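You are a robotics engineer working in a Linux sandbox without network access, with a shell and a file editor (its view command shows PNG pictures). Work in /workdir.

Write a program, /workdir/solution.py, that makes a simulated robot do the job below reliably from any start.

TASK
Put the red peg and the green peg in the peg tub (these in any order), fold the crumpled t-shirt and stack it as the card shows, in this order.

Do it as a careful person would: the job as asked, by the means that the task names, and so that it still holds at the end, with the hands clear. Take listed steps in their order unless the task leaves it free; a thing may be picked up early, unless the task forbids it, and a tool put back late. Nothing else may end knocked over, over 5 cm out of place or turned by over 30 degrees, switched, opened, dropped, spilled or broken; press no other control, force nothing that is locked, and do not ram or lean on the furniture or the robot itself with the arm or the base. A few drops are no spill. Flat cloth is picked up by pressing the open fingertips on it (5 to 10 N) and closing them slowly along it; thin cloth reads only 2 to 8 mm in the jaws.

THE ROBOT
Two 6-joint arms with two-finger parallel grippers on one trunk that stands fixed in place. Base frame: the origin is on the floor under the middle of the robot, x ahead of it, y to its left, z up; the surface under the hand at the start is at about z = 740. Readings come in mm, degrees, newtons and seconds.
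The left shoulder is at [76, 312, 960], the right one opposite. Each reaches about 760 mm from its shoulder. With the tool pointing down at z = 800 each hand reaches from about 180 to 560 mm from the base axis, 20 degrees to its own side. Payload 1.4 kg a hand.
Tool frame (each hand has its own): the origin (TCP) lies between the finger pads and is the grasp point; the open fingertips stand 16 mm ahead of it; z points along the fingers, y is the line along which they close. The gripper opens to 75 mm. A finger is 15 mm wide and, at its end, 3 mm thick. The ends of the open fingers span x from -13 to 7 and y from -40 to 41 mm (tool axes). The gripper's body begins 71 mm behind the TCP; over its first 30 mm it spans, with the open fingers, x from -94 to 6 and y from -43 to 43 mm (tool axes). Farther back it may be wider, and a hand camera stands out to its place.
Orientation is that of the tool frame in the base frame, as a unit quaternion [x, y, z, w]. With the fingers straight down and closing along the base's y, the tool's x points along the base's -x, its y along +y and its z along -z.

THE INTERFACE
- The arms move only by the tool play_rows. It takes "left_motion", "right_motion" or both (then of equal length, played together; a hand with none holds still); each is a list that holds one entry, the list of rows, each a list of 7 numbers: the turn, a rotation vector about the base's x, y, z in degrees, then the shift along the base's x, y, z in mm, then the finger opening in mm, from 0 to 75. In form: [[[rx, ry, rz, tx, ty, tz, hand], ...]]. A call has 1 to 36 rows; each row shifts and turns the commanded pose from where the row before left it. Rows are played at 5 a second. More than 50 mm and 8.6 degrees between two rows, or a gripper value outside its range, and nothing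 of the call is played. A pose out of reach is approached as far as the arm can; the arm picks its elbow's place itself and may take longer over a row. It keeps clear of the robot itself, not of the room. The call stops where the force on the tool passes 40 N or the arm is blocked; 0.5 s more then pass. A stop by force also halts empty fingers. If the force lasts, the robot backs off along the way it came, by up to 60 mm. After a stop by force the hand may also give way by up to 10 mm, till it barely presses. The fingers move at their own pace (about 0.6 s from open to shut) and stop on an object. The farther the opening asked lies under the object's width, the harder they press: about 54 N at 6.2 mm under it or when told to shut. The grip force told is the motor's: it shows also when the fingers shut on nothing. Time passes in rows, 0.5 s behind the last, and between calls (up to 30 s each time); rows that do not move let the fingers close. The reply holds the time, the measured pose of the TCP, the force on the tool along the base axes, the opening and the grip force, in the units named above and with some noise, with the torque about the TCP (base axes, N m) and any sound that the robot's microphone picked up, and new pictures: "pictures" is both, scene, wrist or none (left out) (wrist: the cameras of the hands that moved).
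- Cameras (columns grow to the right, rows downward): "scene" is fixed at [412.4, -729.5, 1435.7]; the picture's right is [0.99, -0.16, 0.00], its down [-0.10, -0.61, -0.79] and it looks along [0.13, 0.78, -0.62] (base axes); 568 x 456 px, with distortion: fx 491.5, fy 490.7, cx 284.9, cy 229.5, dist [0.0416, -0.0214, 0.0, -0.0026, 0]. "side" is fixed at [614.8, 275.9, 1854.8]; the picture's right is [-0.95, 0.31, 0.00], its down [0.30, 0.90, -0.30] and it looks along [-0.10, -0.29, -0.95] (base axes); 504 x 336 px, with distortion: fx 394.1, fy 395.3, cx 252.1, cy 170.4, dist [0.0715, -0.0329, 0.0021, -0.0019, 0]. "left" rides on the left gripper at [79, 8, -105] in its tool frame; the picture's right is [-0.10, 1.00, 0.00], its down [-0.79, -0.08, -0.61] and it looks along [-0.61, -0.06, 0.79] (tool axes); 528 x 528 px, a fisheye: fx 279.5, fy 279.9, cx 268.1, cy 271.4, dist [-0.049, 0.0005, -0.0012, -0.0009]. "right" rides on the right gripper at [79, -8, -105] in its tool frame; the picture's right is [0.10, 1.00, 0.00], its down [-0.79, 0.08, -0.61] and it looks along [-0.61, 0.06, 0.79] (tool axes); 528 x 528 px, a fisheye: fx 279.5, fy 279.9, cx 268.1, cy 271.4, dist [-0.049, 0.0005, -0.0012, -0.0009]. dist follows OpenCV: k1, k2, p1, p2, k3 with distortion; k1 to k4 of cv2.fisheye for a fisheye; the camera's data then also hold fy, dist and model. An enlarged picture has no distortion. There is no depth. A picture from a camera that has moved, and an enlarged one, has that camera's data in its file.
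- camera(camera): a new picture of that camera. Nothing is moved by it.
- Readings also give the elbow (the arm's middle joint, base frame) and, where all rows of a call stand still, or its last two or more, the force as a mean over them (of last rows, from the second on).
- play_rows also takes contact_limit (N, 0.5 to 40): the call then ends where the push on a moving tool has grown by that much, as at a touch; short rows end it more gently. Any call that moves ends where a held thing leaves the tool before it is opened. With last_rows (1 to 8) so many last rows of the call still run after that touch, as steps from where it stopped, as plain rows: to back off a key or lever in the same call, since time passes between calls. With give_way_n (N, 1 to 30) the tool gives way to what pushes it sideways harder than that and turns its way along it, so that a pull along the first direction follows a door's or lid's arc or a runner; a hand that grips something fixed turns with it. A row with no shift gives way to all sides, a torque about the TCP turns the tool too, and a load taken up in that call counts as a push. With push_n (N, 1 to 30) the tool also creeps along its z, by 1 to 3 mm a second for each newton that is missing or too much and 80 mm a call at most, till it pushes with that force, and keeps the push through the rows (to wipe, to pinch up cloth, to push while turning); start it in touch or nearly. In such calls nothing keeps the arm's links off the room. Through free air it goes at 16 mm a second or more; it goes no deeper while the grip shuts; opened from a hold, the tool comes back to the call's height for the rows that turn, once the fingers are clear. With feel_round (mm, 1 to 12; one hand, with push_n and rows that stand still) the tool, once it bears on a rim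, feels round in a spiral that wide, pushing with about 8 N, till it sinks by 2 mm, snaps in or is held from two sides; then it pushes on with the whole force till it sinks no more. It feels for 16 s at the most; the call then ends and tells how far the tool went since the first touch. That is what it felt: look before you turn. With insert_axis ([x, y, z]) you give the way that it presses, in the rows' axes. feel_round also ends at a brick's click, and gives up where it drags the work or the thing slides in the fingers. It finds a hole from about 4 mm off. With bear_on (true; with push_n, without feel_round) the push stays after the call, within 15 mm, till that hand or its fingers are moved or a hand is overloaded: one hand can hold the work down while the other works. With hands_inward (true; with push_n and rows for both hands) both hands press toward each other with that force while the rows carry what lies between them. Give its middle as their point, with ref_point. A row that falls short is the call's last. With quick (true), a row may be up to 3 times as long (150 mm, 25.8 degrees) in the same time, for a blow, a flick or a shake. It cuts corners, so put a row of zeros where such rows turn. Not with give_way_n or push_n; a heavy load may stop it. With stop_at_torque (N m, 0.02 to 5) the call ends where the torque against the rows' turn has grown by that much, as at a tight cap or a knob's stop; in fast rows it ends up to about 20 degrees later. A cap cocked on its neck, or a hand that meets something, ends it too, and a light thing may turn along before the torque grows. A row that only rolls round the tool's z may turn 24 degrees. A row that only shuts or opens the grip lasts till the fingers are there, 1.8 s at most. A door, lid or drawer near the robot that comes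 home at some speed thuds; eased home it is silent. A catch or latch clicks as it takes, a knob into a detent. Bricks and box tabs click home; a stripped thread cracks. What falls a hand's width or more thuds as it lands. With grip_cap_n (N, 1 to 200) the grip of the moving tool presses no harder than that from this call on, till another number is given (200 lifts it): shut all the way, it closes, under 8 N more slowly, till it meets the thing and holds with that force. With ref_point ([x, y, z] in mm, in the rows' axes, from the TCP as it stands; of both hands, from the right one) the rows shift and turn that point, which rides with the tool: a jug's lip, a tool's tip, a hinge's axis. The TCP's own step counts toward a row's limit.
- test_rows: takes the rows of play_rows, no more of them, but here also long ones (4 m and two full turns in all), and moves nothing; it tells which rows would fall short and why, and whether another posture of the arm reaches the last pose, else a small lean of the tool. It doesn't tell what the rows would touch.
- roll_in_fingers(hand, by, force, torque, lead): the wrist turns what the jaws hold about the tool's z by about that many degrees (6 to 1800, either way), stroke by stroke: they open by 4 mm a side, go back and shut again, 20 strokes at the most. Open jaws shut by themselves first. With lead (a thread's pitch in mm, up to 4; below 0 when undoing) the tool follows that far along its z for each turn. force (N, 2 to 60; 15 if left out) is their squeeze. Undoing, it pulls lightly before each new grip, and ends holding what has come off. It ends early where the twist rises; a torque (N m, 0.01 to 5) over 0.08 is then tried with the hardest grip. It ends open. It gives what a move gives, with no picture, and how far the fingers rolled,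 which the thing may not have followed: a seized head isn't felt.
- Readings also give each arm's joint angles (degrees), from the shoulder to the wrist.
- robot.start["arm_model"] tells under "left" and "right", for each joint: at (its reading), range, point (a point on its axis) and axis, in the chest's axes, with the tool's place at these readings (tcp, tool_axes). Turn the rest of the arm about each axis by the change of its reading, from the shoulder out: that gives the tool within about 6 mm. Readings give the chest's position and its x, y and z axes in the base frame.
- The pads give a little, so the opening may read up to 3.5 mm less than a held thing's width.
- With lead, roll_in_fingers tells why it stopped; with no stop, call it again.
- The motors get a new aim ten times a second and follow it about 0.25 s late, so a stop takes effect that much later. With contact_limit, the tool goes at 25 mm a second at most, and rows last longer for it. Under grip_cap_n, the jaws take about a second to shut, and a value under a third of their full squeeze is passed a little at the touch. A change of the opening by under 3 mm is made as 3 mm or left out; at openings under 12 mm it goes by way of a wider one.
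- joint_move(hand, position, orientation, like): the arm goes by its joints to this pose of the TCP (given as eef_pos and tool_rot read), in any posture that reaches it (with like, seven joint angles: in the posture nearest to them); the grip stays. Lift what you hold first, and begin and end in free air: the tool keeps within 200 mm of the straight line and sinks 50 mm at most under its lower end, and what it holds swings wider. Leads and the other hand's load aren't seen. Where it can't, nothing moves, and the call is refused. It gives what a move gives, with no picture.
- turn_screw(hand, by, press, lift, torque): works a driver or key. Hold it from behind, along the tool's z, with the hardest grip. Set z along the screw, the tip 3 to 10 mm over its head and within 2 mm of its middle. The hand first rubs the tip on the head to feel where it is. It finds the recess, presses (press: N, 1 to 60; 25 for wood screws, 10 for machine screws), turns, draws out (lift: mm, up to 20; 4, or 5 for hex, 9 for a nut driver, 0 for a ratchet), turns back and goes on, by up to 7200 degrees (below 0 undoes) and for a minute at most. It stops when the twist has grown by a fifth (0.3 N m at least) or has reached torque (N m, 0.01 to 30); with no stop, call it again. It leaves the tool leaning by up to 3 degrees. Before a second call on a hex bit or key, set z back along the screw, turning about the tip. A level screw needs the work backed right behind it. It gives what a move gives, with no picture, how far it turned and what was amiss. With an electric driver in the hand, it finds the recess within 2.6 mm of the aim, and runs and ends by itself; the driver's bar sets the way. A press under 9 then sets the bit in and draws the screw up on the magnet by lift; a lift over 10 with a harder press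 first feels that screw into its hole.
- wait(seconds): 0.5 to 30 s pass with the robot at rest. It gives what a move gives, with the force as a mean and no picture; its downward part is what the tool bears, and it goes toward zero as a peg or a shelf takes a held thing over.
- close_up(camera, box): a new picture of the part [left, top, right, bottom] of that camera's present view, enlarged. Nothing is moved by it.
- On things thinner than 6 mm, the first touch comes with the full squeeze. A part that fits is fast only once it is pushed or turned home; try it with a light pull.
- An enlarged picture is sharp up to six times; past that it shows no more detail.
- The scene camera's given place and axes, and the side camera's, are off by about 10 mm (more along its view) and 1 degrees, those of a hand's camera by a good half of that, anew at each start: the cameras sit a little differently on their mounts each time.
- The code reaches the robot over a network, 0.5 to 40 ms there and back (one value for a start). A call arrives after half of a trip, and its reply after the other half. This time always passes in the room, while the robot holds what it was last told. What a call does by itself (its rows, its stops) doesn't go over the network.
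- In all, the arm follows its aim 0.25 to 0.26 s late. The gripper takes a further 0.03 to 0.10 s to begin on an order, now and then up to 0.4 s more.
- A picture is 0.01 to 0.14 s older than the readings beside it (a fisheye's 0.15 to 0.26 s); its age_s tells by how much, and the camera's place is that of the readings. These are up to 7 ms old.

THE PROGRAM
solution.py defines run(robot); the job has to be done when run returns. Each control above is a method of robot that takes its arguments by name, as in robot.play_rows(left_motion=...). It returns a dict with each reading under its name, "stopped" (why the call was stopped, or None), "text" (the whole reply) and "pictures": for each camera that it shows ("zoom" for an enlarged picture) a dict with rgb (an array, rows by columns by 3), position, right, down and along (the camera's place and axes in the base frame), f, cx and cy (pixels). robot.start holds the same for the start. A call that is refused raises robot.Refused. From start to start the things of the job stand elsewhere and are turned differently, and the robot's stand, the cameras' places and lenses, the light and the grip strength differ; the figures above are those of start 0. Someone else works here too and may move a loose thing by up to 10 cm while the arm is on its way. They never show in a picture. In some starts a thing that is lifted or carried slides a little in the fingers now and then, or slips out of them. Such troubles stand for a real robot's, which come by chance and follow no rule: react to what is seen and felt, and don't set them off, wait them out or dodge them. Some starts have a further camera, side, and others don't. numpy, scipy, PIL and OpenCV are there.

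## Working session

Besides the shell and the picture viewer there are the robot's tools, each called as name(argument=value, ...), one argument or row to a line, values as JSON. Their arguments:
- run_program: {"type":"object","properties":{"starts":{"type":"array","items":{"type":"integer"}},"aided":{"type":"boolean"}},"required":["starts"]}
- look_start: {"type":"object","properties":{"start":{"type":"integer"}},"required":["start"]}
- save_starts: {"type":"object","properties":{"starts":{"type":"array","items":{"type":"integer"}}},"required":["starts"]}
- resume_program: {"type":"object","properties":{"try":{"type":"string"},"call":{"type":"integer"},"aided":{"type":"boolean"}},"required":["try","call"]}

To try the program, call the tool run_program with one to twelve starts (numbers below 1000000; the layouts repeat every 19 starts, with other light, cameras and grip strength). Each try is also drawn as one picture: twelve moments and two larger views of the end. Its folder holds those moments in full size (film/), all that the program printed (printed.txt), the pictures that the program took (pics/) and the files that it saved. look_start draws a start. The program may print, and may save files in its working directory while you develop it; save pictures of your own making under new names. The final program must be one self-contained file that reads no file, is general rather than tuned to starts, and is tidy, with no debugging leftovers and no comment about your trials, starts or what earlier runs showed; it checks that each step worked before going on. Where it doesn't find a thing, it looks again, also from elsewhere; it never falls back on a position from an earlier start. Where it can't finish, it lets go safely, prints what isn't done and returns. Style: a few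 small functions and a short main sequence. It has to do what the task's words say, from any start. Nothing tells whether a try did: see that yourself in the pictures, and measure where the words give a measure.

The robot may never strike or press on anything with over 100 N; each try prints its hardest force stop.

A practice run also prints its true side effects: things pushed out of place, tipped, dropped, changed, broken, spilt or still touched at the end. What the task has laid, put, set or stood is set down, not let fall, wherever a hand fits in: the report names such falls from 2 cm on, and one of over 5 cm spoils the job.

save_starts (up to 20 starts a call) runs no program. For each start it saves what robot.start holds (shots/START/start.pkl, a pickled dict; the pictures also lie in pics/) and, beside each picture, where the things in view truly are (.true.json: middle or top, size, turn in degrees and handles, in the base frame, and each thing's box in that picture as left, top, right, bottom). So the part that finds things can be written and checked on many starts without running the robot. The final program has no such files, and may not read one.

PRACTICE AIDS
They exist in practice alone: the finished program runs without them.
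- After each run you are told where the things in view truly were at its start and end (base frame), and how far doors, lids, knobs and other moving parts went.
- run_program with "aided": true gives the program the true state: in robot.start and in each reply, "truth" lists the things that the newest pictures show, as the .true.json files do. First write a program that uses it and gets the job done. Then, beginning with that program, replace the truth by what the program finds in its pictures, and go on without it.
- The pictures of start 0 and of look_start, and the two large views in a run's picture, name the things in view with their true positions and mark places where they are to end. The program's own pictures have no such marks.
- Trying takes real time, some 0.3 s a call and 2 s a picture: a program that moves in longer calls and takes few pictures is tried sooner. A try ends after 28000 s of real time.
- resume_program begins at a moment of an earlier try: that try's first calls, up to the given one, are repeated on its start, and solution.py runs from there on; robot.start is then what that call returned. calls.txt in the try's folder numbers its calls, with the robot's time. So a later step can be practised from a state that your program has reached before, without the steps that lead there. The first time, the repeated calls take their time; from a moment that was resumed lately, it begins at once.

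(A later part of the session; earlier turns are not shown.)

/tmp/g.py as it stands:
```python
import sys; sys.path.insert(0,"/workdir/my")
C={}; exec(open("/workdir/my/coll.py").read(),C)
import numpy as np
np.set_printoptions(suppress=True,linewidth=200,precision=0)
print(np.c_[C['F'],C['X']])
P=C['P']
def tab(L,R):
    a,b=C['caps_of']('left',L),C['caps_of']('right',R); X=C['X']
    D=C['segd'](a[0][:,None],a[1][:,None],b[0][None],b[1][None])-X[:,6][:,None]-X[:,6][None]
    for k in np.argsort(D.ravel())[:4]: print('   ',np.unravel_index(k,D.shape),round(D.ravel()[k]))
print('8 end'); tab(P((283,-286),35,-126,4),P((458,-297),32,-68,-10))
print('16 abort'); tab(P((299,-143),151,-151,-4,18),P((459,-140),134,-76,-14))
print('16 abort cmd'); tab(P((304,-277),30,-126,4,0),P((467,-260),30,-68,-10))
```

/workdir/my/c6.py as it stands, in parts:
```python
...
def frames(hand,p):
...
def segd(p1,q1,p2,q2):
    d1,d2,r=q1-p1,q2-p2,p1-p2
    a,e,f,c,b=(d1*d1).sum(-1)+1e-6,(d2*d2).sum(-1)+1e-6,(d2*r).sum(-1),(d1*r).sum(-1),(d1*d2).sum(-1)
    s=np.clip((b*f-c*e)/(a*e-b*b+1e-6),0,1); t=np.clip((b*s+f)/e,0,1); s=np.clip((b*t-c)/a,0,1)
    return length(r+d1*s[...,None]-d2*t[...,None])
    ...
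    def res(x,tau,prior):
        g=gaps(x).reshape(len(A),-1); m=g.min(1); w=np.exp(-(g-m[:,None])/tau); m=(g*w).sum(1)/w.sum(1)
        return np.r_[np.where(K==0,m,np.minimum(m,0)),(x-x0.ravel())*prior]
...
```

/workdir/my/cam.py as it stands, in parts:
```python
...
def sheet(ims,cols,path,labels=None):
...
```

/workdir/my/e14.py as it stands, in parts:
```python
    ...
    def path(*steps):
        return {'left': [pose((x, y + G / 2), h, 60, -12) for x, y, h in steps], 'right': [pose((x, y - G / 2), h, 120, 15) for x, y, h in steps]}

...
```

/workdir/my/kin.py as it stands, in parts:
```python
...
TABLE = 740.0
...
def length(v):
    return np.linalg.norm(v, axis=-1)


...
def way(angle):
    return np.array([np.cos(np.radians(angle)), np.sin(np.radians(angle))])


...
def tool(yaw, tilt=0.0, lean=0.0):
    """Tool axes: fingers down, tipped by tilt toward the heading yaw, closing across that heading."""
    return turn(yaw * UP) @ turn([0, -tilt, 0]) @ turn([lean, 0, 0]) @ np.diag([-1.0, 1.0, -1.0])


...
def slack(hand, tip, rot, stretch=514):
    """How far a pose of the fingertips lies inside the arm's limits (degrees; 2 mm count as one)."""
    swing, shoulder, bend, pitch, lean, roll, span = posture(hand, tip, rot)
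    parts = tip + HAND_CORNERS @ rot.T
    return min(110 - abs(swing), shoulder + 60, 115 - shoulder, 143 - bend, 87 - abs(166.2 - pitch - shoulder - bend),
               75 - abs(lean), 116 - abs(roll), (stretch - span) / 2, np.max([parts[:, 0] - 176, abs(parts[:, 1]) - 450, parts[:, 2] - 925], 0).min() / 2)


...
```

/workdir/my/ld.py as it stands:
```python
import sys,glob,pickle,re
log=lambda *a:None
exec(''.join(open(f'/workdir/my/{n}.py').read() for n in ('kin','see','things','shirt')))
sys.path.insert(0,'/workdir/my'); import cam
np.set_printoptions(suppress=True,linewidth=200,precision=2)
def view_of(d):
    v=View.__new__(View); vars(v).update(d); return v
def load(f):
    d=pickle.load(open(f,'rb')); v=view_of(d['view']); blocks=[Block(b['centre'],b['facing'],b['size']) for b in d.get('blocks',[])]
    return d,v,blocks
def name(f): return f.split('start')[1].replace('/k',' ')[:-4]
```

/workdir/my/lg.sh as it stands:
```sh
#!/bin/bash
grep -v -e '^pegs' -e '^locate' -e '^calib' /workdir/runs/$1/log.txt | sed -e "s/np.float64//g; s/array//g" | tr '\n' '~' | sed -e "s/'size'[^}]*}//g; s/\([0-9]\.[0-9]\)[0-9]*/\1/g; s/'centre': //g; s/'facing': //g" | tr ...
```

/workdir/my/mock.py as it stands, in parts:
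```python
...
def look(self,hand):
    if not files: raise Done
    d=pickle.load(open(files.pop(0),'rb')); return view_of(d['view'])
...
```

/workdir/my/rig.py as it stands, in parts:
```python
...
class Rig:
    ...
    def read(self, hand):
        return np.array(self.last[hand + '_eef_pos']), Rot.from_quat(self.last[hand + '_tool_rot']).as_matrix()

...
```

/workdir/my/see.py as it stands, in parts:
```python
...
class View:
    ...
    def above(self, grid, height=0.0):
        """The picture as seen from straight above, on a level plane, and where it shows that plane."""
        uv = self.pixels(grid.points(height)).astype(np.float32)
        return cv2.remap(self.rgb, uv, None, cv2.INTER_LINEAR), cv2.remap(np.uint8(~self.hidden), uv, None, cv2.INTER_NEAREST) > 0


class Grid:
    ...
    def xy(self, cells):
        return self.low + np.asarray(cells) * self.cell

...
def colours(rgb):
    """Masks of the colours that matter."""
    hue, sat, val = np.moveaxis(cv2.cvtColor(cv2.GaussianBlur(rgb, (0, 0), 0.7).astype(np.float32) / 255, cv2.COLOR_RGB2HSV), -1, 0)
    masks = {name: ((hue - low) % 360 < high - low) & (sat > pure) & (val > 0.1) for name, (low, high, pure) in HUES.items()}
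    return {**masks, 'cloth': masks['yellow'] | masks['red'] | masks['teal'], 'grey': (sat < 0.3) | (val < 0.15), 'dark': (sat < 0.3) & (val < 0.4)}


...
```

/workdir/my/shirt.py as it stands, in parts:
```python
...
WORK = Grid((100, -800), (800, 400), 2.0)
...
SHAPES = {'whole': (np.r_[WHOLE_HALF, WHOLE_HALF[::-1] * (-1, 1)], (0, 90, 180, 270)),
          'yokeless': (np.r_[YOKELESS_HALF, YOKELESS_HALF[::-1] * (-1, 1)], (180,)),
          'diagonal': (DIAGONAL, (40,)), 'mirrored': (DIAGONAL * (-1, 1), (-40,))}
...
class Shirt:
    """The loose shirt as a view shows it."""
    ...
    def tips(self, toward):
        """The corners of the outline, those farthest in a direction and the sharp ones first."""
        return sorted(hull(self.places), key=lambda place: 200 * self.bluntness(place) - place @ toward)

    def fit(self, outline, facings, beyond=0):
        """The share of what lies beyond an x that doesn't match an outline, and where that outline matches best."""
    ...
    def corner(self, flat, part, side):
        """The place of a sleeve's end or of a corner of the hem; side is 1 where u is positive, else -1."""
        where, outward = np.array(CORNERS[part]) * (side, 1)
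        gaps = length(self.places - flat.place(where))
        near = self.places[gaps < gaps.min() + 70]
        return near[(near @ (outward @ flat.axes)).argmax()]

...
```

```bash
cd /workdir; cp my/coll.py my/old/coll_033.py; cat > my/coll.py <<'E'
exec(open('/workdir/my/c6.py').read().split("if __name__")[0])
_d=np.load('/workdir/my/caps2.npz'); X=_d['x'].reshape(-1,7).copy(); F=_d['F']
X[0]=(0,18,0,-25,25,-80,8); X[1]=(0,-18,0,-25,-25,-80,8)
X=np.r_[X,[[-80,-28,-102,-80,28,-102,15],[-9,-28,-102,-9,28,-102,15],[79,0,-130,79,0,-135,18]]]; F=np.r_[F,0,0,0]
def caps_of(hand,p):
    M=frames(hand,p)[F]
    return [np.einsum('cij,cj->ci',M,np.c_[q,np.ones(len(q))]) for q in (X[:,:3],X[:,3:6])]
def cgap(a,b): return (segd(a[0][:,None],a[1][:,None],b[0][None],b[1][None])-X[:,6][:,None]-X[:,6][None]).min()
def gap(L,R): return cgap(caps_of('left',L),caps_of('right',R))
def P(xy,h,yaw,tilt=0,lean=0): return np.array([xy[0],xy[1],TABLE+h,yaw,tilt,lean,0.])
def sl(hand,p): return slack(hand,p[:3],tool(*p[3:6]))
E
python3 /tmp/g.py | tail -15; cat > my/st7.py <<'E'
import sys; sys.path.insert(0,"/workdir/my"); from st1 import *
from multiprocessing import Pool
caps=C['caps_of']; X=C['X']; segd=C['segd']
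def opts(hand,spot):
    out=[]; b=C['bearing'](hand,spot)
    for y,t,l in itertools.product(range(-180,181,15),(-20,-10,0,10,20,30,40),(-20,-10,0,10,20)):
        if abs(C['wrap'](y-b))>125: continue
        p=P(spot[:2],spot[2],y,t,l)
        if sl(hand,p)>=2.5: out.append(((y,t,l),caps(hand,p)))
    return out
def search(a):
    nm,l,r=a
    Ls,Rs=opts('left',l),opts('right',r)
    if not Ls or not Rs: return nm,l,r,[]
    R0,R1=np.array([q[1][0] for q in Rs]),np.array([q[1][1] for q in Rs]); res=[]
    for t,c in Ls:
        g=(segd(c[0][None,:,None],c[1][None,:,None],R0[:,None],R1[:,None])-X[:,6][:,None]-X[:,6][None]).min((1,2))
        res+=[(round(g[k]),t,Rs[k][0]) for k in np.argsort(-g)[:40]]
    res.sort(key=lambda r:-min(r[0],40)+(abs(r[1][1])+abs(r[2][1]))/6+(abs(r[1][2])+abs(r[2][2]))/4)
    return nm,l,r,res[:3]
if __name__=='__main__':
  G=160; jobs=[]
  for nm,s in (('Lnear',1),('Lfar',-1)):
    for y,h in ((-130,0),(-130,130),(0,150),(-90,200),(-200,100),(-260,25),(-260,130)):
        jobs.append((nm,(375-s*G/2,y,h),(375+s*G/2,y,h)))
  for r in Pool(2).imap(search,jobs): print(*r,flush=True)
E
time python3 my/st7.py
```

```text
8 end
    (np.int64(9), np.int64(11)) -16
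    (np.int64(10), np.int64(11)) 10
    (np.int64(9), np.int64(12)) 11
    (np.int64(7), np.int64(11)) 14
16 abort
    (np.int64(8), np.int64(12)) 31
    (np.int64(5), np.int64(11)) 32
    (np.int64(6), np.int64(12)) 32
    (np.int64(8), np.int64(11)) 33
16 abort cmd
    (np.int64(9), np.int64(11)) -9
    (np.int64(9), np.int64(12)) 10
    (np.int64(10), np.int64(11)) 14
    (np.int64(10), np.int64(12)) 20
Lnear (295.0, -130, 0) (455.0, -130, 0) [(42, (-165, 0, 0), (-75, 0, 0)), (52, (-150, 0, 0), (-90, 0, 0)), (54, (-135, 0, 0), (-90, 0, 0))]
Lnear (295.0, -130, 130) (455.0, -130, 130) [(40, (-165, 0, 0), (-90, -10, 0)), (47, (-165, 0, 10), (-90, 0, 0)), (50, (45, 0, -10), (-75, 0, 0))]
Lnear (295.0, 0, 150) (455.0, 0, 150) [(40, (45, 0, 0), (-75, -10, 0)), (51, (60, 0, 0), (-75, -10, 0)), (43, (60, 0, 0), (-60, -10, 0))]
Lnear (295.0, -90, 200) (455.0, -90, 200) [(40, (60, -10, 0), (-75, 0, 0)), (41, (60, -10, 0), (-90, -10, 0)), (39, (45, 0, -10), (-75, 0, 0))]
Lnear (295.0, -200, 100) (455.0, -200, 100) [(40, (-180, 0, 10), (-75, 0, 0)), (41, (30, 0, -10), (-75, 0, 0)), (51, (45, 0, -10), (-75, 0, 0))]
Lnear (295.0, -260, 25) (455.0, -260, 25) [(62, (-165, 0, 20), (-105, 0, 0)), (54, (-165, 0, 20), (-90, 0, 0)), (70, (-90, 30, 0), (-60, 0, 0))]
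Lnear (295.0, -260, 130) (455.0, -260, 130) [(58, (-105, 40, 0), (-75, 0, 0)), (54, (-105, 40, 0), (-90, 0, 0)), (53, (-105, 40, 0), (-60, 0, 0))]
Lfar (455.0, -130, 0) (295.0, -130, 0) [(67, (60, -10, -10), (120, 0, -10)), (43, (45, 0, -20), (105, 0, -10)), (86, (60, -20, -10), (120, 0, -10))]
Lfar (455.0, -130, 130) (295.0, -130, 130) [(51, (-45, 30, 0), (150, -20, 0)), (60, (-60, 30, 0), (-75, -10, 10)), (59, (45, -10, -20), (120, 0, -10))]
Lfar (455.0, 0, 150) (295.0, 0, 150) [(46, (15, 0, -10), (135, 0, -10)), (44, (30, 0, -10), (120, 0, -10)), (79, (75, 0, 0), (135, 0, -20))]
Lfar (455.0, -90, 200) (295.0, -90, 200) [(67, (-60, 30, 0), (-75, 0, 20)), (56, (45, 0, -20), (105, 0, -20)), (55, (45, 0, -20), (120, 0, -20))]
Lfar (455.0, -200, 100) (295.0, -200, 100) [(65, (-60, 40, 0), (-90, -20, 0)), (47, (-45, 40, 0), (-90, -20, 0)), (82, (-75, 40, 0), (-90, -10, 10))]
Lfar (455.0, -260, 25) (295.0, -260, 25) []
Lfar (455.0, -260, 130) (295.0, -260, 130) []
real	0m13.981s
user	0m21.747s
sys	0m4.340s
```

```bash
cd /workdir; sed -n 1,75p my/old/fold_032.py; grep -E "^(near|strip)" runs/032_start*/log.txt | sed 's/np.float64//g; s/\([0-9]\.[0-9][0-9]\)[0-9]*/\1/g; s/runs.032_//; s/.log.txt//' | cut -c1-200; H=3 G="(200,-640),(660,0)" python3 my/show.py 2.2 5 'runs/032_start*/k*strip*'
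```

```text
# ---------------------------------------------------------------- folding

HALF_WIDTH = 94.0
AT_SHOULDERS = {'left': (-45, 15, -12), 'right': (60, 20, 0)}
ABREAST = {'left': (40, -12, 0), 'right': (112, 20, 0)}
BACKWARD = {'left': (45, -30, 5), 'right': (105, 22, 25)}
SIDES = {'left': 1, 'right': -1}


def lay_and_fold_near_side(rig, shirt, edges, blocks):
    """Lays the shirt face down with its collar to the left and turns the held side in; tells whether the rest lies flat."""
    if not take_edges(rig, shirt, edges, blocks, 22, 30):
        return False
    gap = hang(rig, 470, 400)
    gap = gap and try_lays(rig, gap)  # dev
    steps = [(605, 460, 605, 345), (420, 275, 420, 175), (240, 125, 236, 52), (250, 112, 246, 58), (290, 70, 285, 44), (322, 24, 306, 16)]
    if not (gap and carry(rig, steps, gap, [200, 200, 200, 110, 110, 110])):
        rig.let_go(BASE, 40, 60)
        return False
    rig.let_go(['right'], 30)
    rig.dash({'right': OVERVIEW['right']})
    view = rig.look('right')
    shirt = Shirt(view, blocks)
    snap(rig, 'held', view, blocks)  # dev
    misfit, flat = shirt.fit(SHAPES['whole'][0], [90], 330)
    edge = shirt.edge(flat, 1, 100, 300)
    log('held', flat.hem, flat.facing, '%.3f' % misfit, edge, flat.own(rig.tip('left')[:2]))  # dev
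    more = np.clip(2 * (np.polyval(edge, 320) - HALF_WIDTH), -20, 80) if edge else 0
    rig.dash({'right': PARK['right']})
    rig.go({'left': moved(rig.aim['left'], *(-more * flat.axes[0]), -6)}, 80)
    rig.let_go(['left'], 30)
    return misfit < 0.35 and not shirt.face_up


def fold_far_side(rig, blocks):
    """Turns the far side in by its sleeve; gives where the shirt lay, or None."""
    shirt = see_shirt(rig, blocks, 'near')
    misfit, flat = shirt.fit(SHAPES['whole'][0], [90], 330)
    log('near', flat.hem, flat.facing, '%.3f' % misfit, shirt.edge(flat, 1, 40, 380))  # dev
    sleeve = shirt.corner(flat, 'sleeve', -1)
    if take(rig, ['right'], lambda hand, deeper: grasp_pose(hand, sleeve, flat.axes[0], 22 + deeper, 30 + deeper, blocks)):
        spot, flap = rig.aim['right'], -flat.own(sleeve)[0] - HALF_WIDTH
        end = sleeve + (2 * flap - 20) * np.array([1, SLANT]) @ flat.axes
        log('far', flat.own(sleeve), flat.own(end), SLANT)  # dev
        rig.go({'right': [pose(spot[:2] + share * (end - spot[:2]), height, spot[3], (1 - share) * spot[4])
                          for share, height in ((0.12, 0.3 * flap), (0.5, 0.65 * flap), (0.85, 0.4 * flap + 5), (1, 18))]}, 150)
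        rig.let_go(['right'], 30)
        return flat


def take_corners(rig, shirt, headings, turns):
    """Takes the corners of the folded shirt that point along two headings, the left hand's first; gives their gap."""
    def spot_for(hand, deeper):
        outward = way(dict(zip(BASE, headings))[hand])
        return pose(shirt.places[(shirt.places @ outward).argmax()] - (12 + deeper / 2) * outward, 0, *turns[hand], grip=40 + deeper)

    rig.dash({hand: moved(spot_for(hand, 0), 0, 130 * side, 150) for hand, side in SIDES.items()})
    return take(rig, BASE, spot_for) and length(rig.tip('left') - rig.tip('right'))


def swing(rig, steps, gap, speed):
    """Takes both hands, a gap apart, through steps (middle, height, heading from the right hand to the left, the tools' turns)."""
    return rig.go({hand: [pose(middle + side * gap / 2 * way(across), height, *turns[hand]) for middle, height, across, turns in steps]
                   for hand, side in SIDES.items()}, speed) and holds(rig, BASE)


def between(rig):
    return (rig.aim['left'][:2] + rig.aim['right'][:2]) / 2


def fold_in_half(rig, flat, y, blocks):
    """Hangs the strip by its shoulders, lays its hem half face down and the collar half over that, face up."""
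    shirt = see_shirt(rig, blocks, 'strip')
start0:near [ 370.2 -531.4] 88.08 0.03 ((0.02), (97.20))
start0:strip ((0.03), (92.88)) ((-0.06), (-66.51))
start10:near [ 365.3 -513.2] 90.22 0.09 ((-0.01), (100.89))
start10:strip ((0.00), (97.41)) ((-0.09), (-60.55))
start12:near [ 357.4 -542.7] 88.47 0.06 ((0.08), (80.32))
start12:strip ((0.08), (80.64)) ((-0.01), (-84.63))
start2:near [ 353.8 -514.6] 89.32 0.03 ((0.05), (81.66))
start2:strip ((0.07), (77.20)) ((0.06), (-98.19))
start3:near [ 370.8 -575.4] 97.65 0.15 ((-0.07), (93.69))
start3:strip ((-0.06), (89.10)) ((-0.02), (-86.73))
start4:near [ 358.2 -555.7] 85.96 0.06 ((0.07), (85.22))
start4:strip ((0.06), (79.40)) ((-0.11), (-52.95))
start5:near [ 361.4 -561.4] 88.54 0.07 ((0.05), (90.38))
start5:strip ((0.05), (79.82)) ((0.22), (-151.66))
start8:near [ 373.7 -543.5] 87.40 0.09 ((0.04), (102.18))
start8:strip ((0.01), (100.37)) ((-0.15), (-40.16))
```

View /workdir/my/a.png

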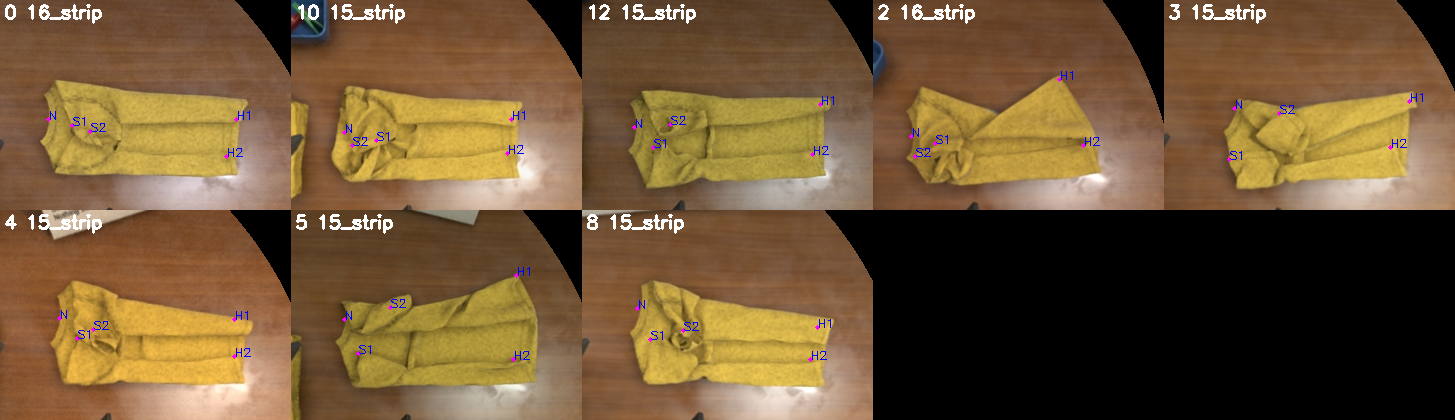

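```bash
cd /workdir; cat my/chain.py; python3 my/chain.py 033; grep -h -E "^(SLANT|GAP|LIMIT)" runs/032_start0/solution.py; for s in 0 10 12 2 3 4 5 8; do echo -n "$s: "; grep -E "^(far|stretch|gap|hang)" runs/032_start$s/log.txt | tail -3 | cut -c1-70 | tr '\n' '|'; echo; done; sed -n '/^def flatten/,$p' my/old/spread_032.py
```

```text
exec(open('/workdir/my/ld.py').read())
import itertools
for st,fs in itertools.groupby(sorted(glob.glob('/workdir/runs/%s_start*/k*look.pkl'%sys.argv[1]),key=lambda f:(int(f.split('start')[1].split('/')[0]),f)),key=lambda f:f.split('start')[1].split('/')[0]):
  out=[]
  for f in fs:
    d,v,b=load(f); s=Shirt(v,b); t=d['truth']
    if not t: continue
    P=np.array(t['own_corners']+[t['neck']])[:,:2]; N=['H1','H2','S1','S2','N']
    L,R=s.tips(way(90))[0],s.tips(way(-90))[0]
    who=lambda q:(lambda n,g:n if g<45 else n.lower())(N[length(P-q).argmin()],length(P-q).min())
    shape,flat=s.recognise()
    out.append('%s-%s %d%s'%(who(L),who(R),length(L-R),' '+shape[:4].upper()+'^v'[1-int(s.face_up)] if shape else ''))
  print(st.rjust(2),' | '.join(out))
 0 n-h1 232 | h1-S1 352 | H1-n 454 | H1-n 494 | H2-s2 478 | H2-s2 468 | S2-h2 476 | S2-H2 494 | S1-H1 521
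 1 h2-h1 235 | h1-S1 371 | S2-S1 445 | S2-S1 496 YOKEv | H1-S1 478 | H1-S1 522 | S2-S1 477 | S2-S1 474 YOKEv | H1-S1 481
 2 n-h1 239 | h1-S1 340 | h1-S1 433 | H1-S1 498 | S2-S1 467 | S2-S1 468 YOKEv | H1-S1 503 | H1-S1 518 MIRRv | H2-S2 437
 3 h2-h1 240 | h1-S1 361 | S2-S1 474 | S2-S1 484 YOKEv | H1-S1 497 | H1-S1 528 MIRRv | S1-S2 466 | S1-S2 504 YOKEv | H2-S2 514
 4 h2-h1 235 | h1-S1 402 | S2-S1 441 | S1-S2 466 | S1-S2 476 YOKE^ | H1-N 477 | H1-n 492 | H2-S2 499 | H2-S2 486 MIRRv
 5 h2-h1 243 | h1-n 345 | H2-n 446 | H2-N 460 | H1-n 495 | H1-N 502 | S1-S2 474 | S1-S2 500 YOKEv | H2-S2 492
 6 h2-h1 239 | h1-S1 357 | h1-S1 460 | h1-S1 488 | S2-h2 466 | S2-h2 476 | S1-S2 476 | S1-S2 496 YOKE^ | H1-S1 517
 7 h2-h1 241 | h1-S1 376 | H1-S1 452 | H1-S1 489 | H2-N 457 | H2-n 496 | S2-H2 483 | S2-h2 488 | S1-H1 505
 8 h2-h1 242 | h1-s1 333 | H1-s1 465 | H1-S1 484 MIRR^
10 n-s2 238 | h1-S1 390 | H1-S1 469 | S1-H1 425 | S1-H1 432 | S2-S1 483 | S2-S1 488 | H2-S2 482 | H2-S2 504 MIRRv
12 n-h1 242 | h1-S1 355 | H1-S1 492 | H1-S1 530 MIRR^
16 n-h1 240 | h1-S1 353 | H1-S1 496 | H1-S1 506 MIRR^
LIMIT = 7
SLANT = (0.1, 0.2, 0.3)[START % 3]
0: stretch 352 8 [ 0. -1. -0.] [-4.  4. -6.]|stretch 377 13 [-2.  2. -4.] [ 4. -2.  6.]|far [-238.   297.5] [ 30.  324.3] 0.1|
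10: stretch 341 5 [-1.  0. -1.] [-4.  5. -6.]|stretch 366 11 [-0. -0. -2.] [-4.  5. -6.]|far [-251.9  320.2] [ 43.9 379.4] 0.2|
12: stretch 357 2 [-1.  1. -1.] [-5.  4. -8.]|stretch 382 10 [ 0. -1.  0.] [ 3. -1.  4.]|far [-213.8  334.5] [  5.8 356.5] 0.1|
2: stretch 326 4 [-1. -0. -0.] [-3.  4. -6.]|stretch 351 10 [-2.  3. -6.] [ 5. -3.  6.]|far [-248.4  319.5] [ 40.4 406.2] 0.3|
3: stretch 389 7 [ 0. -1.  0.] [-4.  4. -5.]|stretch 414 12 [ 1. -2. -0.] [ 4. -4.  6.]|far [-220.8  282.5] [ 12.8 305.9] 0.1|
4: stretch 368 6 [-2.  2. -3.] [-5.  5. -6.]|stretch 393 11 [ 1. -3.  1.] [ 3. -1.  6.]|far [-241.7  293.4] [ 33.7 348.5] 0.2|
5: stretch 351 6 [ 2. -3.  2.] [-3.  4. -6.]|stretch 376 9 [ 2. -2.  1.] [-2.  3. -4.]|far [-197.7  352.5] [-10.3 408.7] 0.3|
8: stretch 383 9 [ 2. -3.  1.] [-3.  3. -4.]|stretch 408 16 [-3.  3. -4.] [-1.  3. -1.]|far [-241.   254.7] [ 33.  336.9] 0.3|
def flatten(rig, blocks):
    """Spreads the shirt by its ends, then by its sleeves, till it offers its own left sleeve and hem corner; gives it and those places, or None."""
    strung, toward, chance = False, -90, np.random.default_rng(0)
    for _ in range(LIMIT):
        shirt = see_shirt(rig, blocks, 'look')
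        shape, flat = shirt.recognise()
        tips = shirt.tips(way(toward))
        edges = {'left': shirt.tips(way(90))[0], 'right': tips[0]}
        if shape:
            side = -1 if shape == 'yokeless' or shirt.face_up else 1
            edges = {'left': shirt.corner(flat, 'sleeve', side),
                     'right': shirt.corner(flat, 'sleeve', -side) if shape == 'diagonal' else shirt.corner(flat, 'hem', side)}
            tips.insert(0, edges['left'])
        strung = not ((shape or strung and length(edges['left'] - edges['right']) > 420) and reaches(rig, shirt, edges, blocks))
        if strung:
            string_out(rig, shirt, tips, blocks)
        elif shape in ('yokeless', 'whole'):
            return shirt, edges
        else:
            spread_out(rig, shirt, edges, blocks)
        toward = -90 if strung else chance.uniform(-50, 50)
```

```bash
cd /workdir; H=3 G="(170,-760),(640,-40)" python3 my/show.py 3.6 8 'runs/033_start[0-4]/k*look*'; cp my/a.png my/b.png;  H=3 G="(170,-760),(640,-40)" python3 my/show.py 3.6 8 'runs/033_start[5-8]/k*look*' 'runs/033_start1[026]/k*look*'
```

```text
(no output)
```

View /workdir/my/b.png

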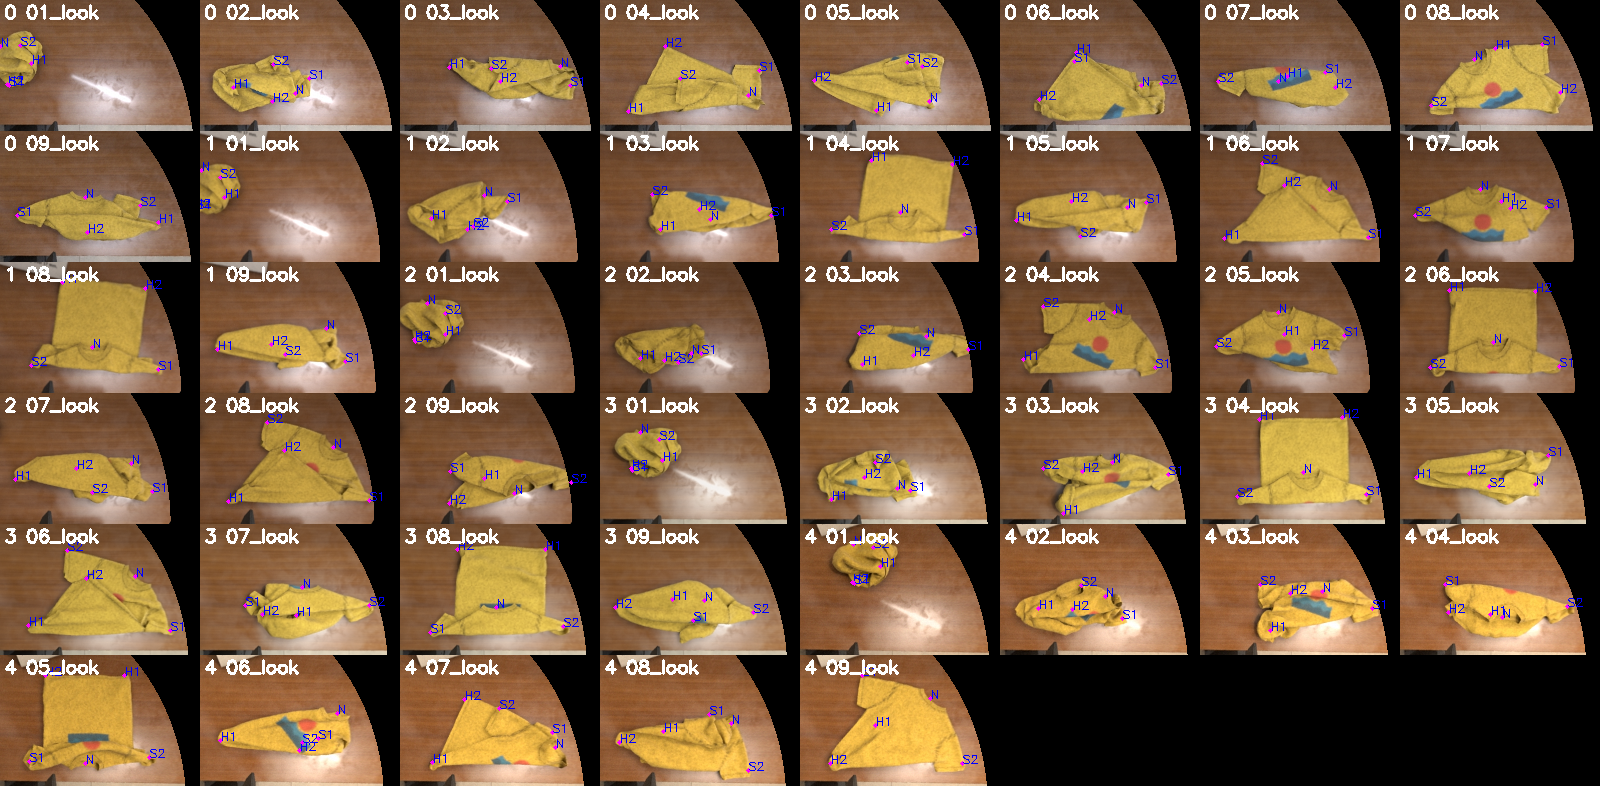

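View /workdir/my/a.png

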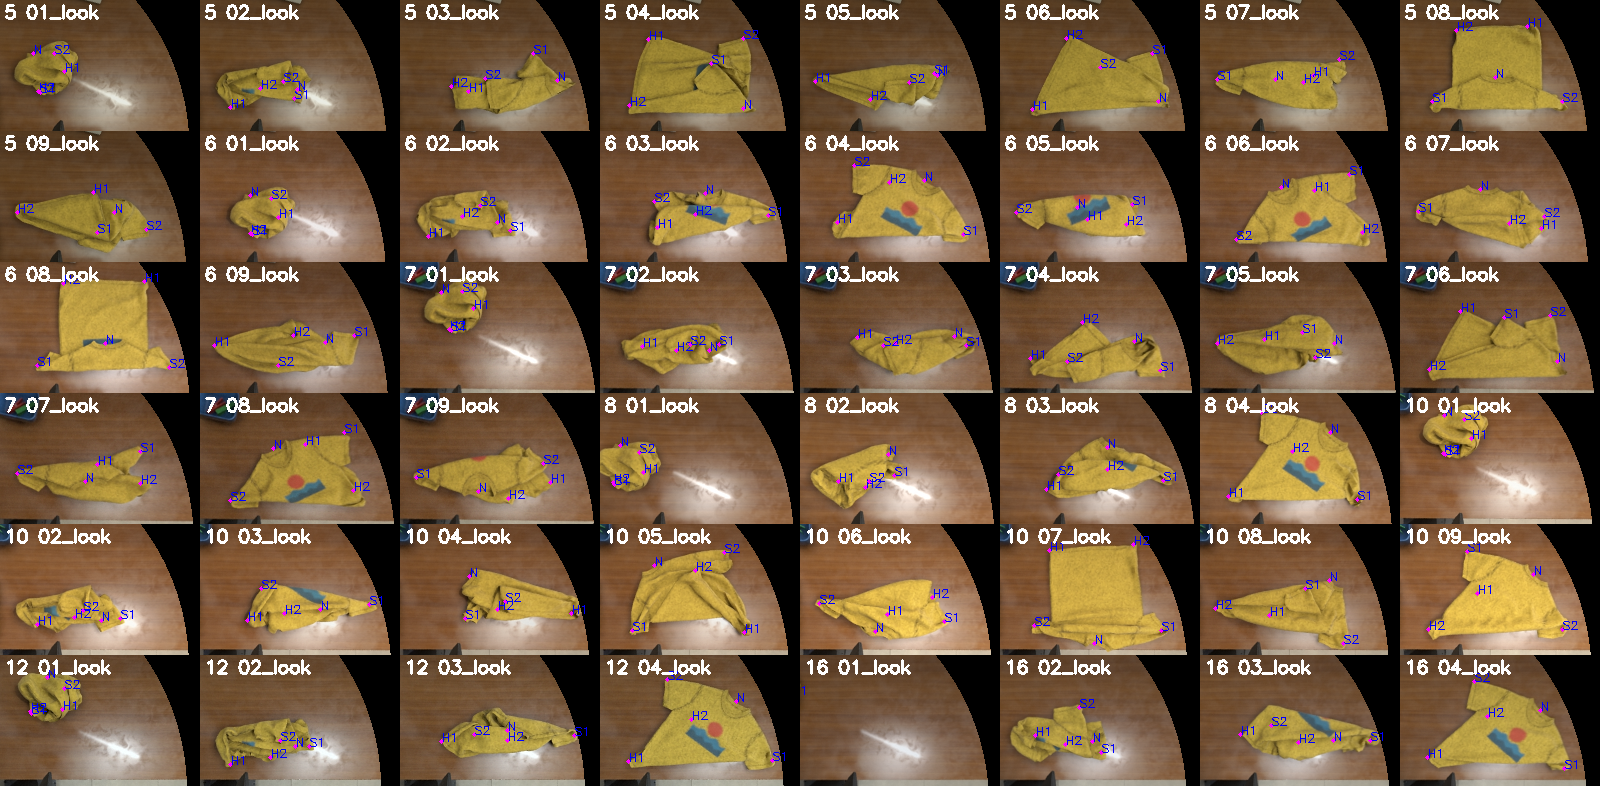

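```bash
cd /workdir; cat > /tmp/a.py <<'E'
exec(open('/workdir/my/ld.py').read())
from multiprocessing import Pool
def one(f):
    d,v,b=load(f); s=Shirt(v,b)
    if len(s.places)*4<70000: return
    m=colours(v.above(WORK,3)[0]); inner=ndimage.binary_erosion(s.mask,iterations=2)
    r={k:s.fit(*SHAPES[k]) for k in ('mirrored','yokeless')}; fl=r['mirrored'][1]
    t=d['truth']; P=np.array(t['own_corners']+[t['neck']])[:,:2]; N=['H1','H2','S1','S2','N']
    who=lambda q:(lambda n,g:n if g<45 else n.lower())(N[length(P-q).argmin()],length(P-q).min())
    return '%-12s area %3d mirr %.2f yoke %.2f red %4d/%4d teal %4d side %3d  tips %s'%(name(f),len(s.places)*4/1000,r['mirrored'][0],r['yokeless'][0],(m['red']&s.mask).sum()*4,(m['red']&inner).sum()*4,(m['teal']&s.mask).sum()*4,length(s.corner(fl,'hem',1)-s.corner(fl,'sleeve',1)),[who(s.tips(way(a))[0]) for a in (-50,-65,-80)])
for r in Pool(2).map(one,sorted(glob.glob('/workdir/runs/033_start*/k*look.pkl'))):
    if r: print(r)
E
python3 /tmp/a.py
```

```text
0 04_look    area  74 mirr 0.47 yoke 0.69 red    0/   0 teal    0 side 270  tips ['S1', 'S1', 'S1']
0 06_look    area  75 mirr 0.44 yoke 0.59 red    0/   0 teal 1688 side 256  tips ['S2', 'S2', 'S2']
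0 08_look    area  85 mirr 0.30 yoke 0.46 red 1792/1792 teal 3908 side 206  tips ['S1', 'S1', 'H2']
1 04_look    area 102 mirr 0.23 yoke 0.09 red    0/   0 teal    0 side 320  tips ['H2', 'H2', 'S1']
1 06_look    area  88 mirr 0.20 yoke 0.32 red    0/   0 teal    0 side 302  tips ['S1', 'S1', 'S1']
1 08_look    area 109 mirr 0.27 yoke 0.10 red    0/   0 teal    0 side 332  tips ['H2', 'H2', 'S1']
10 05_look   area  87 mirr 0.34 yoke 0.39 red    0/   0 teal    0 side 223  tips ['S2', 'S2', 'H1']
10 07_look   area 125 mirr 0.32 yoke 0.17 red    0/   0 teal    0 side 303  tips ['H2', 'H2', 'S1']
10 09_look   area  98 mirr 0.08 yoke 0.26 red    0/   0 teal    0 side 322  tips ['n', 'S2', 'S2']
12 04_look   area 106 mirr 0.06 yoke 0.23 red 1536/1536 teal 5036 side 325  tips ['n', 'S1', 'S1']
16 04_look   area  98 mirr 0.11 yoke 0.31 red 1660/1660 teal 4836 side 328  tips ['n', 'n', 'S1']
2 04_look    area  92 mirr 0.23 yoke 0.35 red 1788/1788 teal 4080 side 212  tips ['n', 'S1', 'S1']
2 05_look    area  71 mirr 0.47 yoke 0.63 red 1772/1772 teal 3124 side 205  tips ['S1', 'S1', 'S1']
2 06_look    area 105 mirr 0.24 yoke 0.06 red    0/   0 teal    0 side 304  tips ['H2', 'H2', 'S1']
2 08_look    area  94 mirr 0.10 yoke 0.24 red  340/ 340 teal    0 side 319  tips ['n', 'S1', 'S1']
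3 04_look    area 107 mirr 0.23 yoke 0.07 red    0/   0 teal    0 side 313  tips ['H2', 'H2', 'S1']
3 06_look    area  98 mirr 0.10 yoke 0.24 red  160/ 160 teal    0 side 320  tips ['n', 'S1', 'S1']
3 08_look    area 112 mirr 0.23 yoke 0.09 red    0/   0 teal  276 side 330  tips ['H1', 'H1', 'S2']
4 05_look    area 112 mirr 0.27 yoke 0.11 red  944/ 944 teal  372 side 325  tips ['H1', 'H1', 'S2']
4 07_look    area  75 mirr 0.40 yoke 0.56 red  308/ 136 teal  240 side 291  tips ['S1', 'n', 'n']
4 08_look    area  73 mirr 0.47 yoke 0.69 red    0/   0 teal    0 side 341  tips ['N', 'N', 'S2']
4 09_look    area 109 mirr 0.09 yoke 0.20 red    0/   0 teal    0 side 329  tips ['n', 'n', 'S2']
5 04_look    area 105 mirr 0.27 yoke 0.35 red    0/   0 teal  216 side 290  tips ['S2', 'S2', 'N']
5 06_look    area  93 mirr 0.28 yoke 0.45 red    0/   0 teal    0 side 313  tips ['S1', 'S1', 'N']
5 08_look    area 106 mirr 0.21 yoke 0.07 red    0/   0 teal    0 side 299  tips ['H1', 'S2', 'S2']
6 04_look    area  92 mirr 0.23 yoke 0.35 red 1788/1788 teal 4644 side 242  tips ['n', 'S1', 'S1']
6 06_look    area  87 mirr 0.26 yoke 0.37 red 1736/1736 teal 3648 side 217  tips ['S1', 'S1', 'H2']
6 08_look    area 112 mirr 0.26 yoke 0.10 red    0/   0 teal  768 side 331  tips ['H1', 'H1', 'S2']
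7 06_look    area  91 mirr 0.31 yoke 0.47 red    0/   0 teal    0 side 263  tips ['S2', 'S2', 'n']
7 08_look    area  88 mirr 0.25 yoke 0.38 red 1544/1544 teal 3500 side 213  tips ['S1', 'S1', 'h2']
8 04_look    area 105 mirr 0.07 yoke 0.18 red 1504/1504 teal 4836 side 326  tips ['n', 'n', 'S1']
```

```bash
cd /workdir; cat > my/st8.py <<'E'
import sys; sys.path.insert(0,"/workdir/my"); from st1 import *
from multiprocessing import Pool
caps=C['caps_of']; X=C['X']; segd=C['segd']
PATH=((-130,0),(-130,130),(75,170),(-75,195),(-215,110),(-280,25),(-280,85))
def best(a):
    ly,ry,G=a; out=[]
    for k,(y,h) in enumerate(PATH):
        leans=(0,) if k==0 else (-20,-10,0,10,20,30)
        def opts(hand,yaw,x):
            o=[]
            for t,l in itertools.product((-20,-10,0,10,20,30),leans):
                p=P((x,y),h,yaw,t,l)
                if sl(hand,p)>=2: o.append(((t,l),caps(hand,p)))
            return o
        Ls,Rs=opts('left',ly,372-G/2),opts('right',ry,372+G/2)
        res=[(round(C['cgap'](l[1],r[1])),l[0],r[0]) for l in Ls for r in Rs]
        out.append(max(res,key=lambda r:min(r[0],40)-(abs(r[1][0])+abs(r[2][0])+abs(r[1][1])+abs(r[2][1]))/4,default=(-99,)))
    return a,out
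for a,o in Pool(2).imap(best,[(ly,ry,150) for ly in (-165,-150,-135,-120) for ry in (-75,-60,-45,-30,0,20)]):
    print(a[:2],min(r[0] for r in o),' '.join(str(r).replace(' ','') for r in o))
E
python3 my/st8.py
```

```text
(-165, -75) 34 (34,(0,0),(0,0)) (42,(-10,0),(0,10)) (50,(-10,0),(-20,0)) (44,(-10,20),(0,0)) (51,(0,30),(-10,0)) (51,(0,30),(-10,0)) (40,(0,30),(-10,0))
(-165, -60) 26 (26,(0,0),(10,0)) (44,(-10,20),(-10,0)) (43,(-20,0),(-10,10)) (43,(-20,10),(-10,10)) (42,(0,30),(-10,0)) (42,(0,30),(-10,0)) (38,(10,30),(-10,0))
(-165, -45) 27 (27,(30,0),(-20,0)) (39,(0,20),(-20,0)) (44,(-20,10),(-20,20)) (43,(0,20),(-20,10)) (38,(0,30),(-10,0)) (38,(0,30),(-10,0)) (44,(0,30),(-10,20))
(-165, -30) 9 (9,(0,0),(-20,0)) (40,(0,30),(-10,0)) (48,(-10,10),(-20,30)) (40,(0,20),(-10,20)) (50,(0,30),(-10,10)) (40,(0,30),(-10,0)) (46,(0,30),(0,20))
(-165, 0) -2 (-2,(0,0),(10,0)) (44,(0,20),(0,10)) (50,(-10,0),(0,30)) (49,(0,20),(0,20)) (47,(0,30),(0,10)) (50,(0,30),(0,0)) (47,(0,30),(10,10))
(-165, 20) 21 (21,(0,0),(10,0)) (41,(0,10),(10,10)) (56,(-10,0),(20,20)) (44,(0,20),(10,10)) (57,(0,30),(10,0)) (50,(0,30),(0,0)) (44,(0,30),(10,0))
(-150, -75) 39 (50,(-10,0),(0,0)) (48,(0,20),(0,0)) (39,(0,0),(-20,0)) (49,(0,20),(-10,0)) (40,(0,20),(-10,10)) (53,(10,30),(0,0)) (40,(10,30),(0,0))
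(-150, -60) 39 (39,(-10,0),(0,0)) (45,(0,20),(-10,0)) (39,(0,10),(-20,10)) (39,(0,10),(-20,10)) (41,(10,30),(0,0)) (41,(10,30),(0,0)) (45,(20,30),(0,0))
(-150, -45) 37 (37,(-10,0),(20,0)) (56,(0,30),(-10,0)) (43,(0,10),(-20,20)) (39,(0,20),(-10,10)) (41,(10,30),(0,10)) (43,(10,30),(-10,0)) (41,(10,30),(0,10))
(-150, -30) 14 (14,(-10,0),(-10,0)) (39,(0,30),(0,0)) (39,(0,20),(0,20)) (49,(0,30),(0,10)) (40,(10,30),(0,0)) (43,(10,30),(0,0)) (41,(20,30),(0,0))
(-150, 0) 13 (13,(10,0),(0,0)) (39,(0,30),(0,0)) (41,(0,0),(0,30)) (43,(0,10),(10,30)) (41,(10,30),(0,10)) (46,(10,30),(0,0)) (43,(10,30),(10,10))
(-150, 20) 31 (31,(-10,0),(10,0)) (39,(0,20),(10,0)) (46,(-10,0),(20,20)) (41,(-10,20),(20,0)) (47,(0,20),(20,10)) (45,(10,30),(0,0)) (42,(10,30),(10,0))
(-135, -75) 38 (38,(0,0),(0,0)) (41,(10,10),(0,0)) (46,(0,0),(-20,0)) (49,(0,20),(0,10)) (39,(0,20),(0,10)) (69,(20,30),(0,0)) (43,(20,30),(0,0))
(-135, -60) 41 (41,(0,0),(-20,0)) (46,(0,30),(0,0)) (42,(-10,0),(-20,10)) (48,(0,20),(-10,10)) (49,(20,20),(0,0)) (64,(20,30),(0,0)) (61,(30,20),(0,0))
(-135, -45) 39 (40,(10,0),(-20,0)) (39,(0,30),(0,0)) (40,(0,0),(-20,20)) (54,(0,30),(0,10)) (42,(20,20),(0,0)) (59,(20,30),(0,0)) (46,(30,20),(0,0))
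(-135, -30) 32 (32,(20,0),(-10,0)) (40,(0,20),(0,20)) (50,(0,10),(-10,20)) (40,(0,20),(0,20)) (40,(10,30),(0,10)) (54,(20,30),(0,0)) (41,(20,30),(0,10))
(-135, 0) 22 (22,(10,0),(0,0)) (38,(0,30),(10,0)) (55,(0,10),(0,30)) (41,(0,10),(10,30)) (40,(10,20),(10,20)) (48,(20,30),(0,0)) (45,(30,20),(0,10))
(-135, 20) 26 (26,(10,0),(0,0)) (41,(0,30),(10,0)) (41,(0,0),(20,30)) (48,(0,20),(20,10)) (41,(20,20),(10,0)) (46,(20,30),(0,0)) (40,(30,20),(0,0))
(-120, -75) 41 (51,(0,0),(0,0)) (44,(0,10),(0,10)) (60,(0,10),(-20,0)) (41,(0,20),(0,10)) (51,(20,10),(0,0)) (52,(20,30),(0,0)) (52,(30,20),(0,0))
(-120, -60) 38 (41,(0,0),(-10,0)) (38,(0,10),(0,10)) (50,(0,10),(-10,10)) (42,(0,20),(0,20)) (47,(20,10),(0,0)) (48,(20,30),(0,0)) (45,(30,20),(0,0))
(-120, -45) 38 (45,(10,0),(-10,0)) (44,(20,10),(0,0)) (44,(0,0),(-20,20)) (48,(0,20),(0,20)) (38,(20,10),(0,0)) (43,(20,30),(0,0)) (38,(30,20),(0,0))
(-120, -30) 39 (46,(20,0),(-10,0)) (42,(10,20),(0,10)) (47,(0,10),(-10,20)) (39,(0,20),(0,20)) (42,(30,20),(0,0)) (42,(30,20),(0,0)) (49,(30,30),(0,10))
(-120, 0) 17 (17,(0,0),(0,0)) (43,(20,10),(0,20)) (52,(0,10),(0,30)) (43,(20,10),(0,20)) (49,(30,20),(0,10)) (46,(30,20),(0,0)) (40,(30,30),(10,0))
(-120, 20) 26 (26,(10,0),(0,0)) (38,(10,10),(10,10)) (43,(0,10),(20,20)) (41,(0,20),(20,20)) (38,(30,10),(0,0)) (52,(30,20),(0,0)) (42,(30,20),(10,0))
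```

```bash
cd /workdir; cat > /tmp/a.py <<'E'
exec(open('/workdir/my/ld.py').read())
ims=[]
for f in sorted(glob.glob('/workdir/runs/033_start*/k*held.pkl')):
    d,v,b=load(f); s=Shirt(v,b); rgb=v.above(WORK,3)[0]
    e=np.uint8((s.evidence+1)*127); ims+=[rgb[20:260,100:400][::-1,::-1].copy(),np.dstack([e]*3)[20:260,100:400][::-1,::-1].copy()]
cam.sheet(ims,4,'/workdir/my/a.png',['']*len(ims))
E
python3 /tmp/a.py
```

```text
(no output)
```

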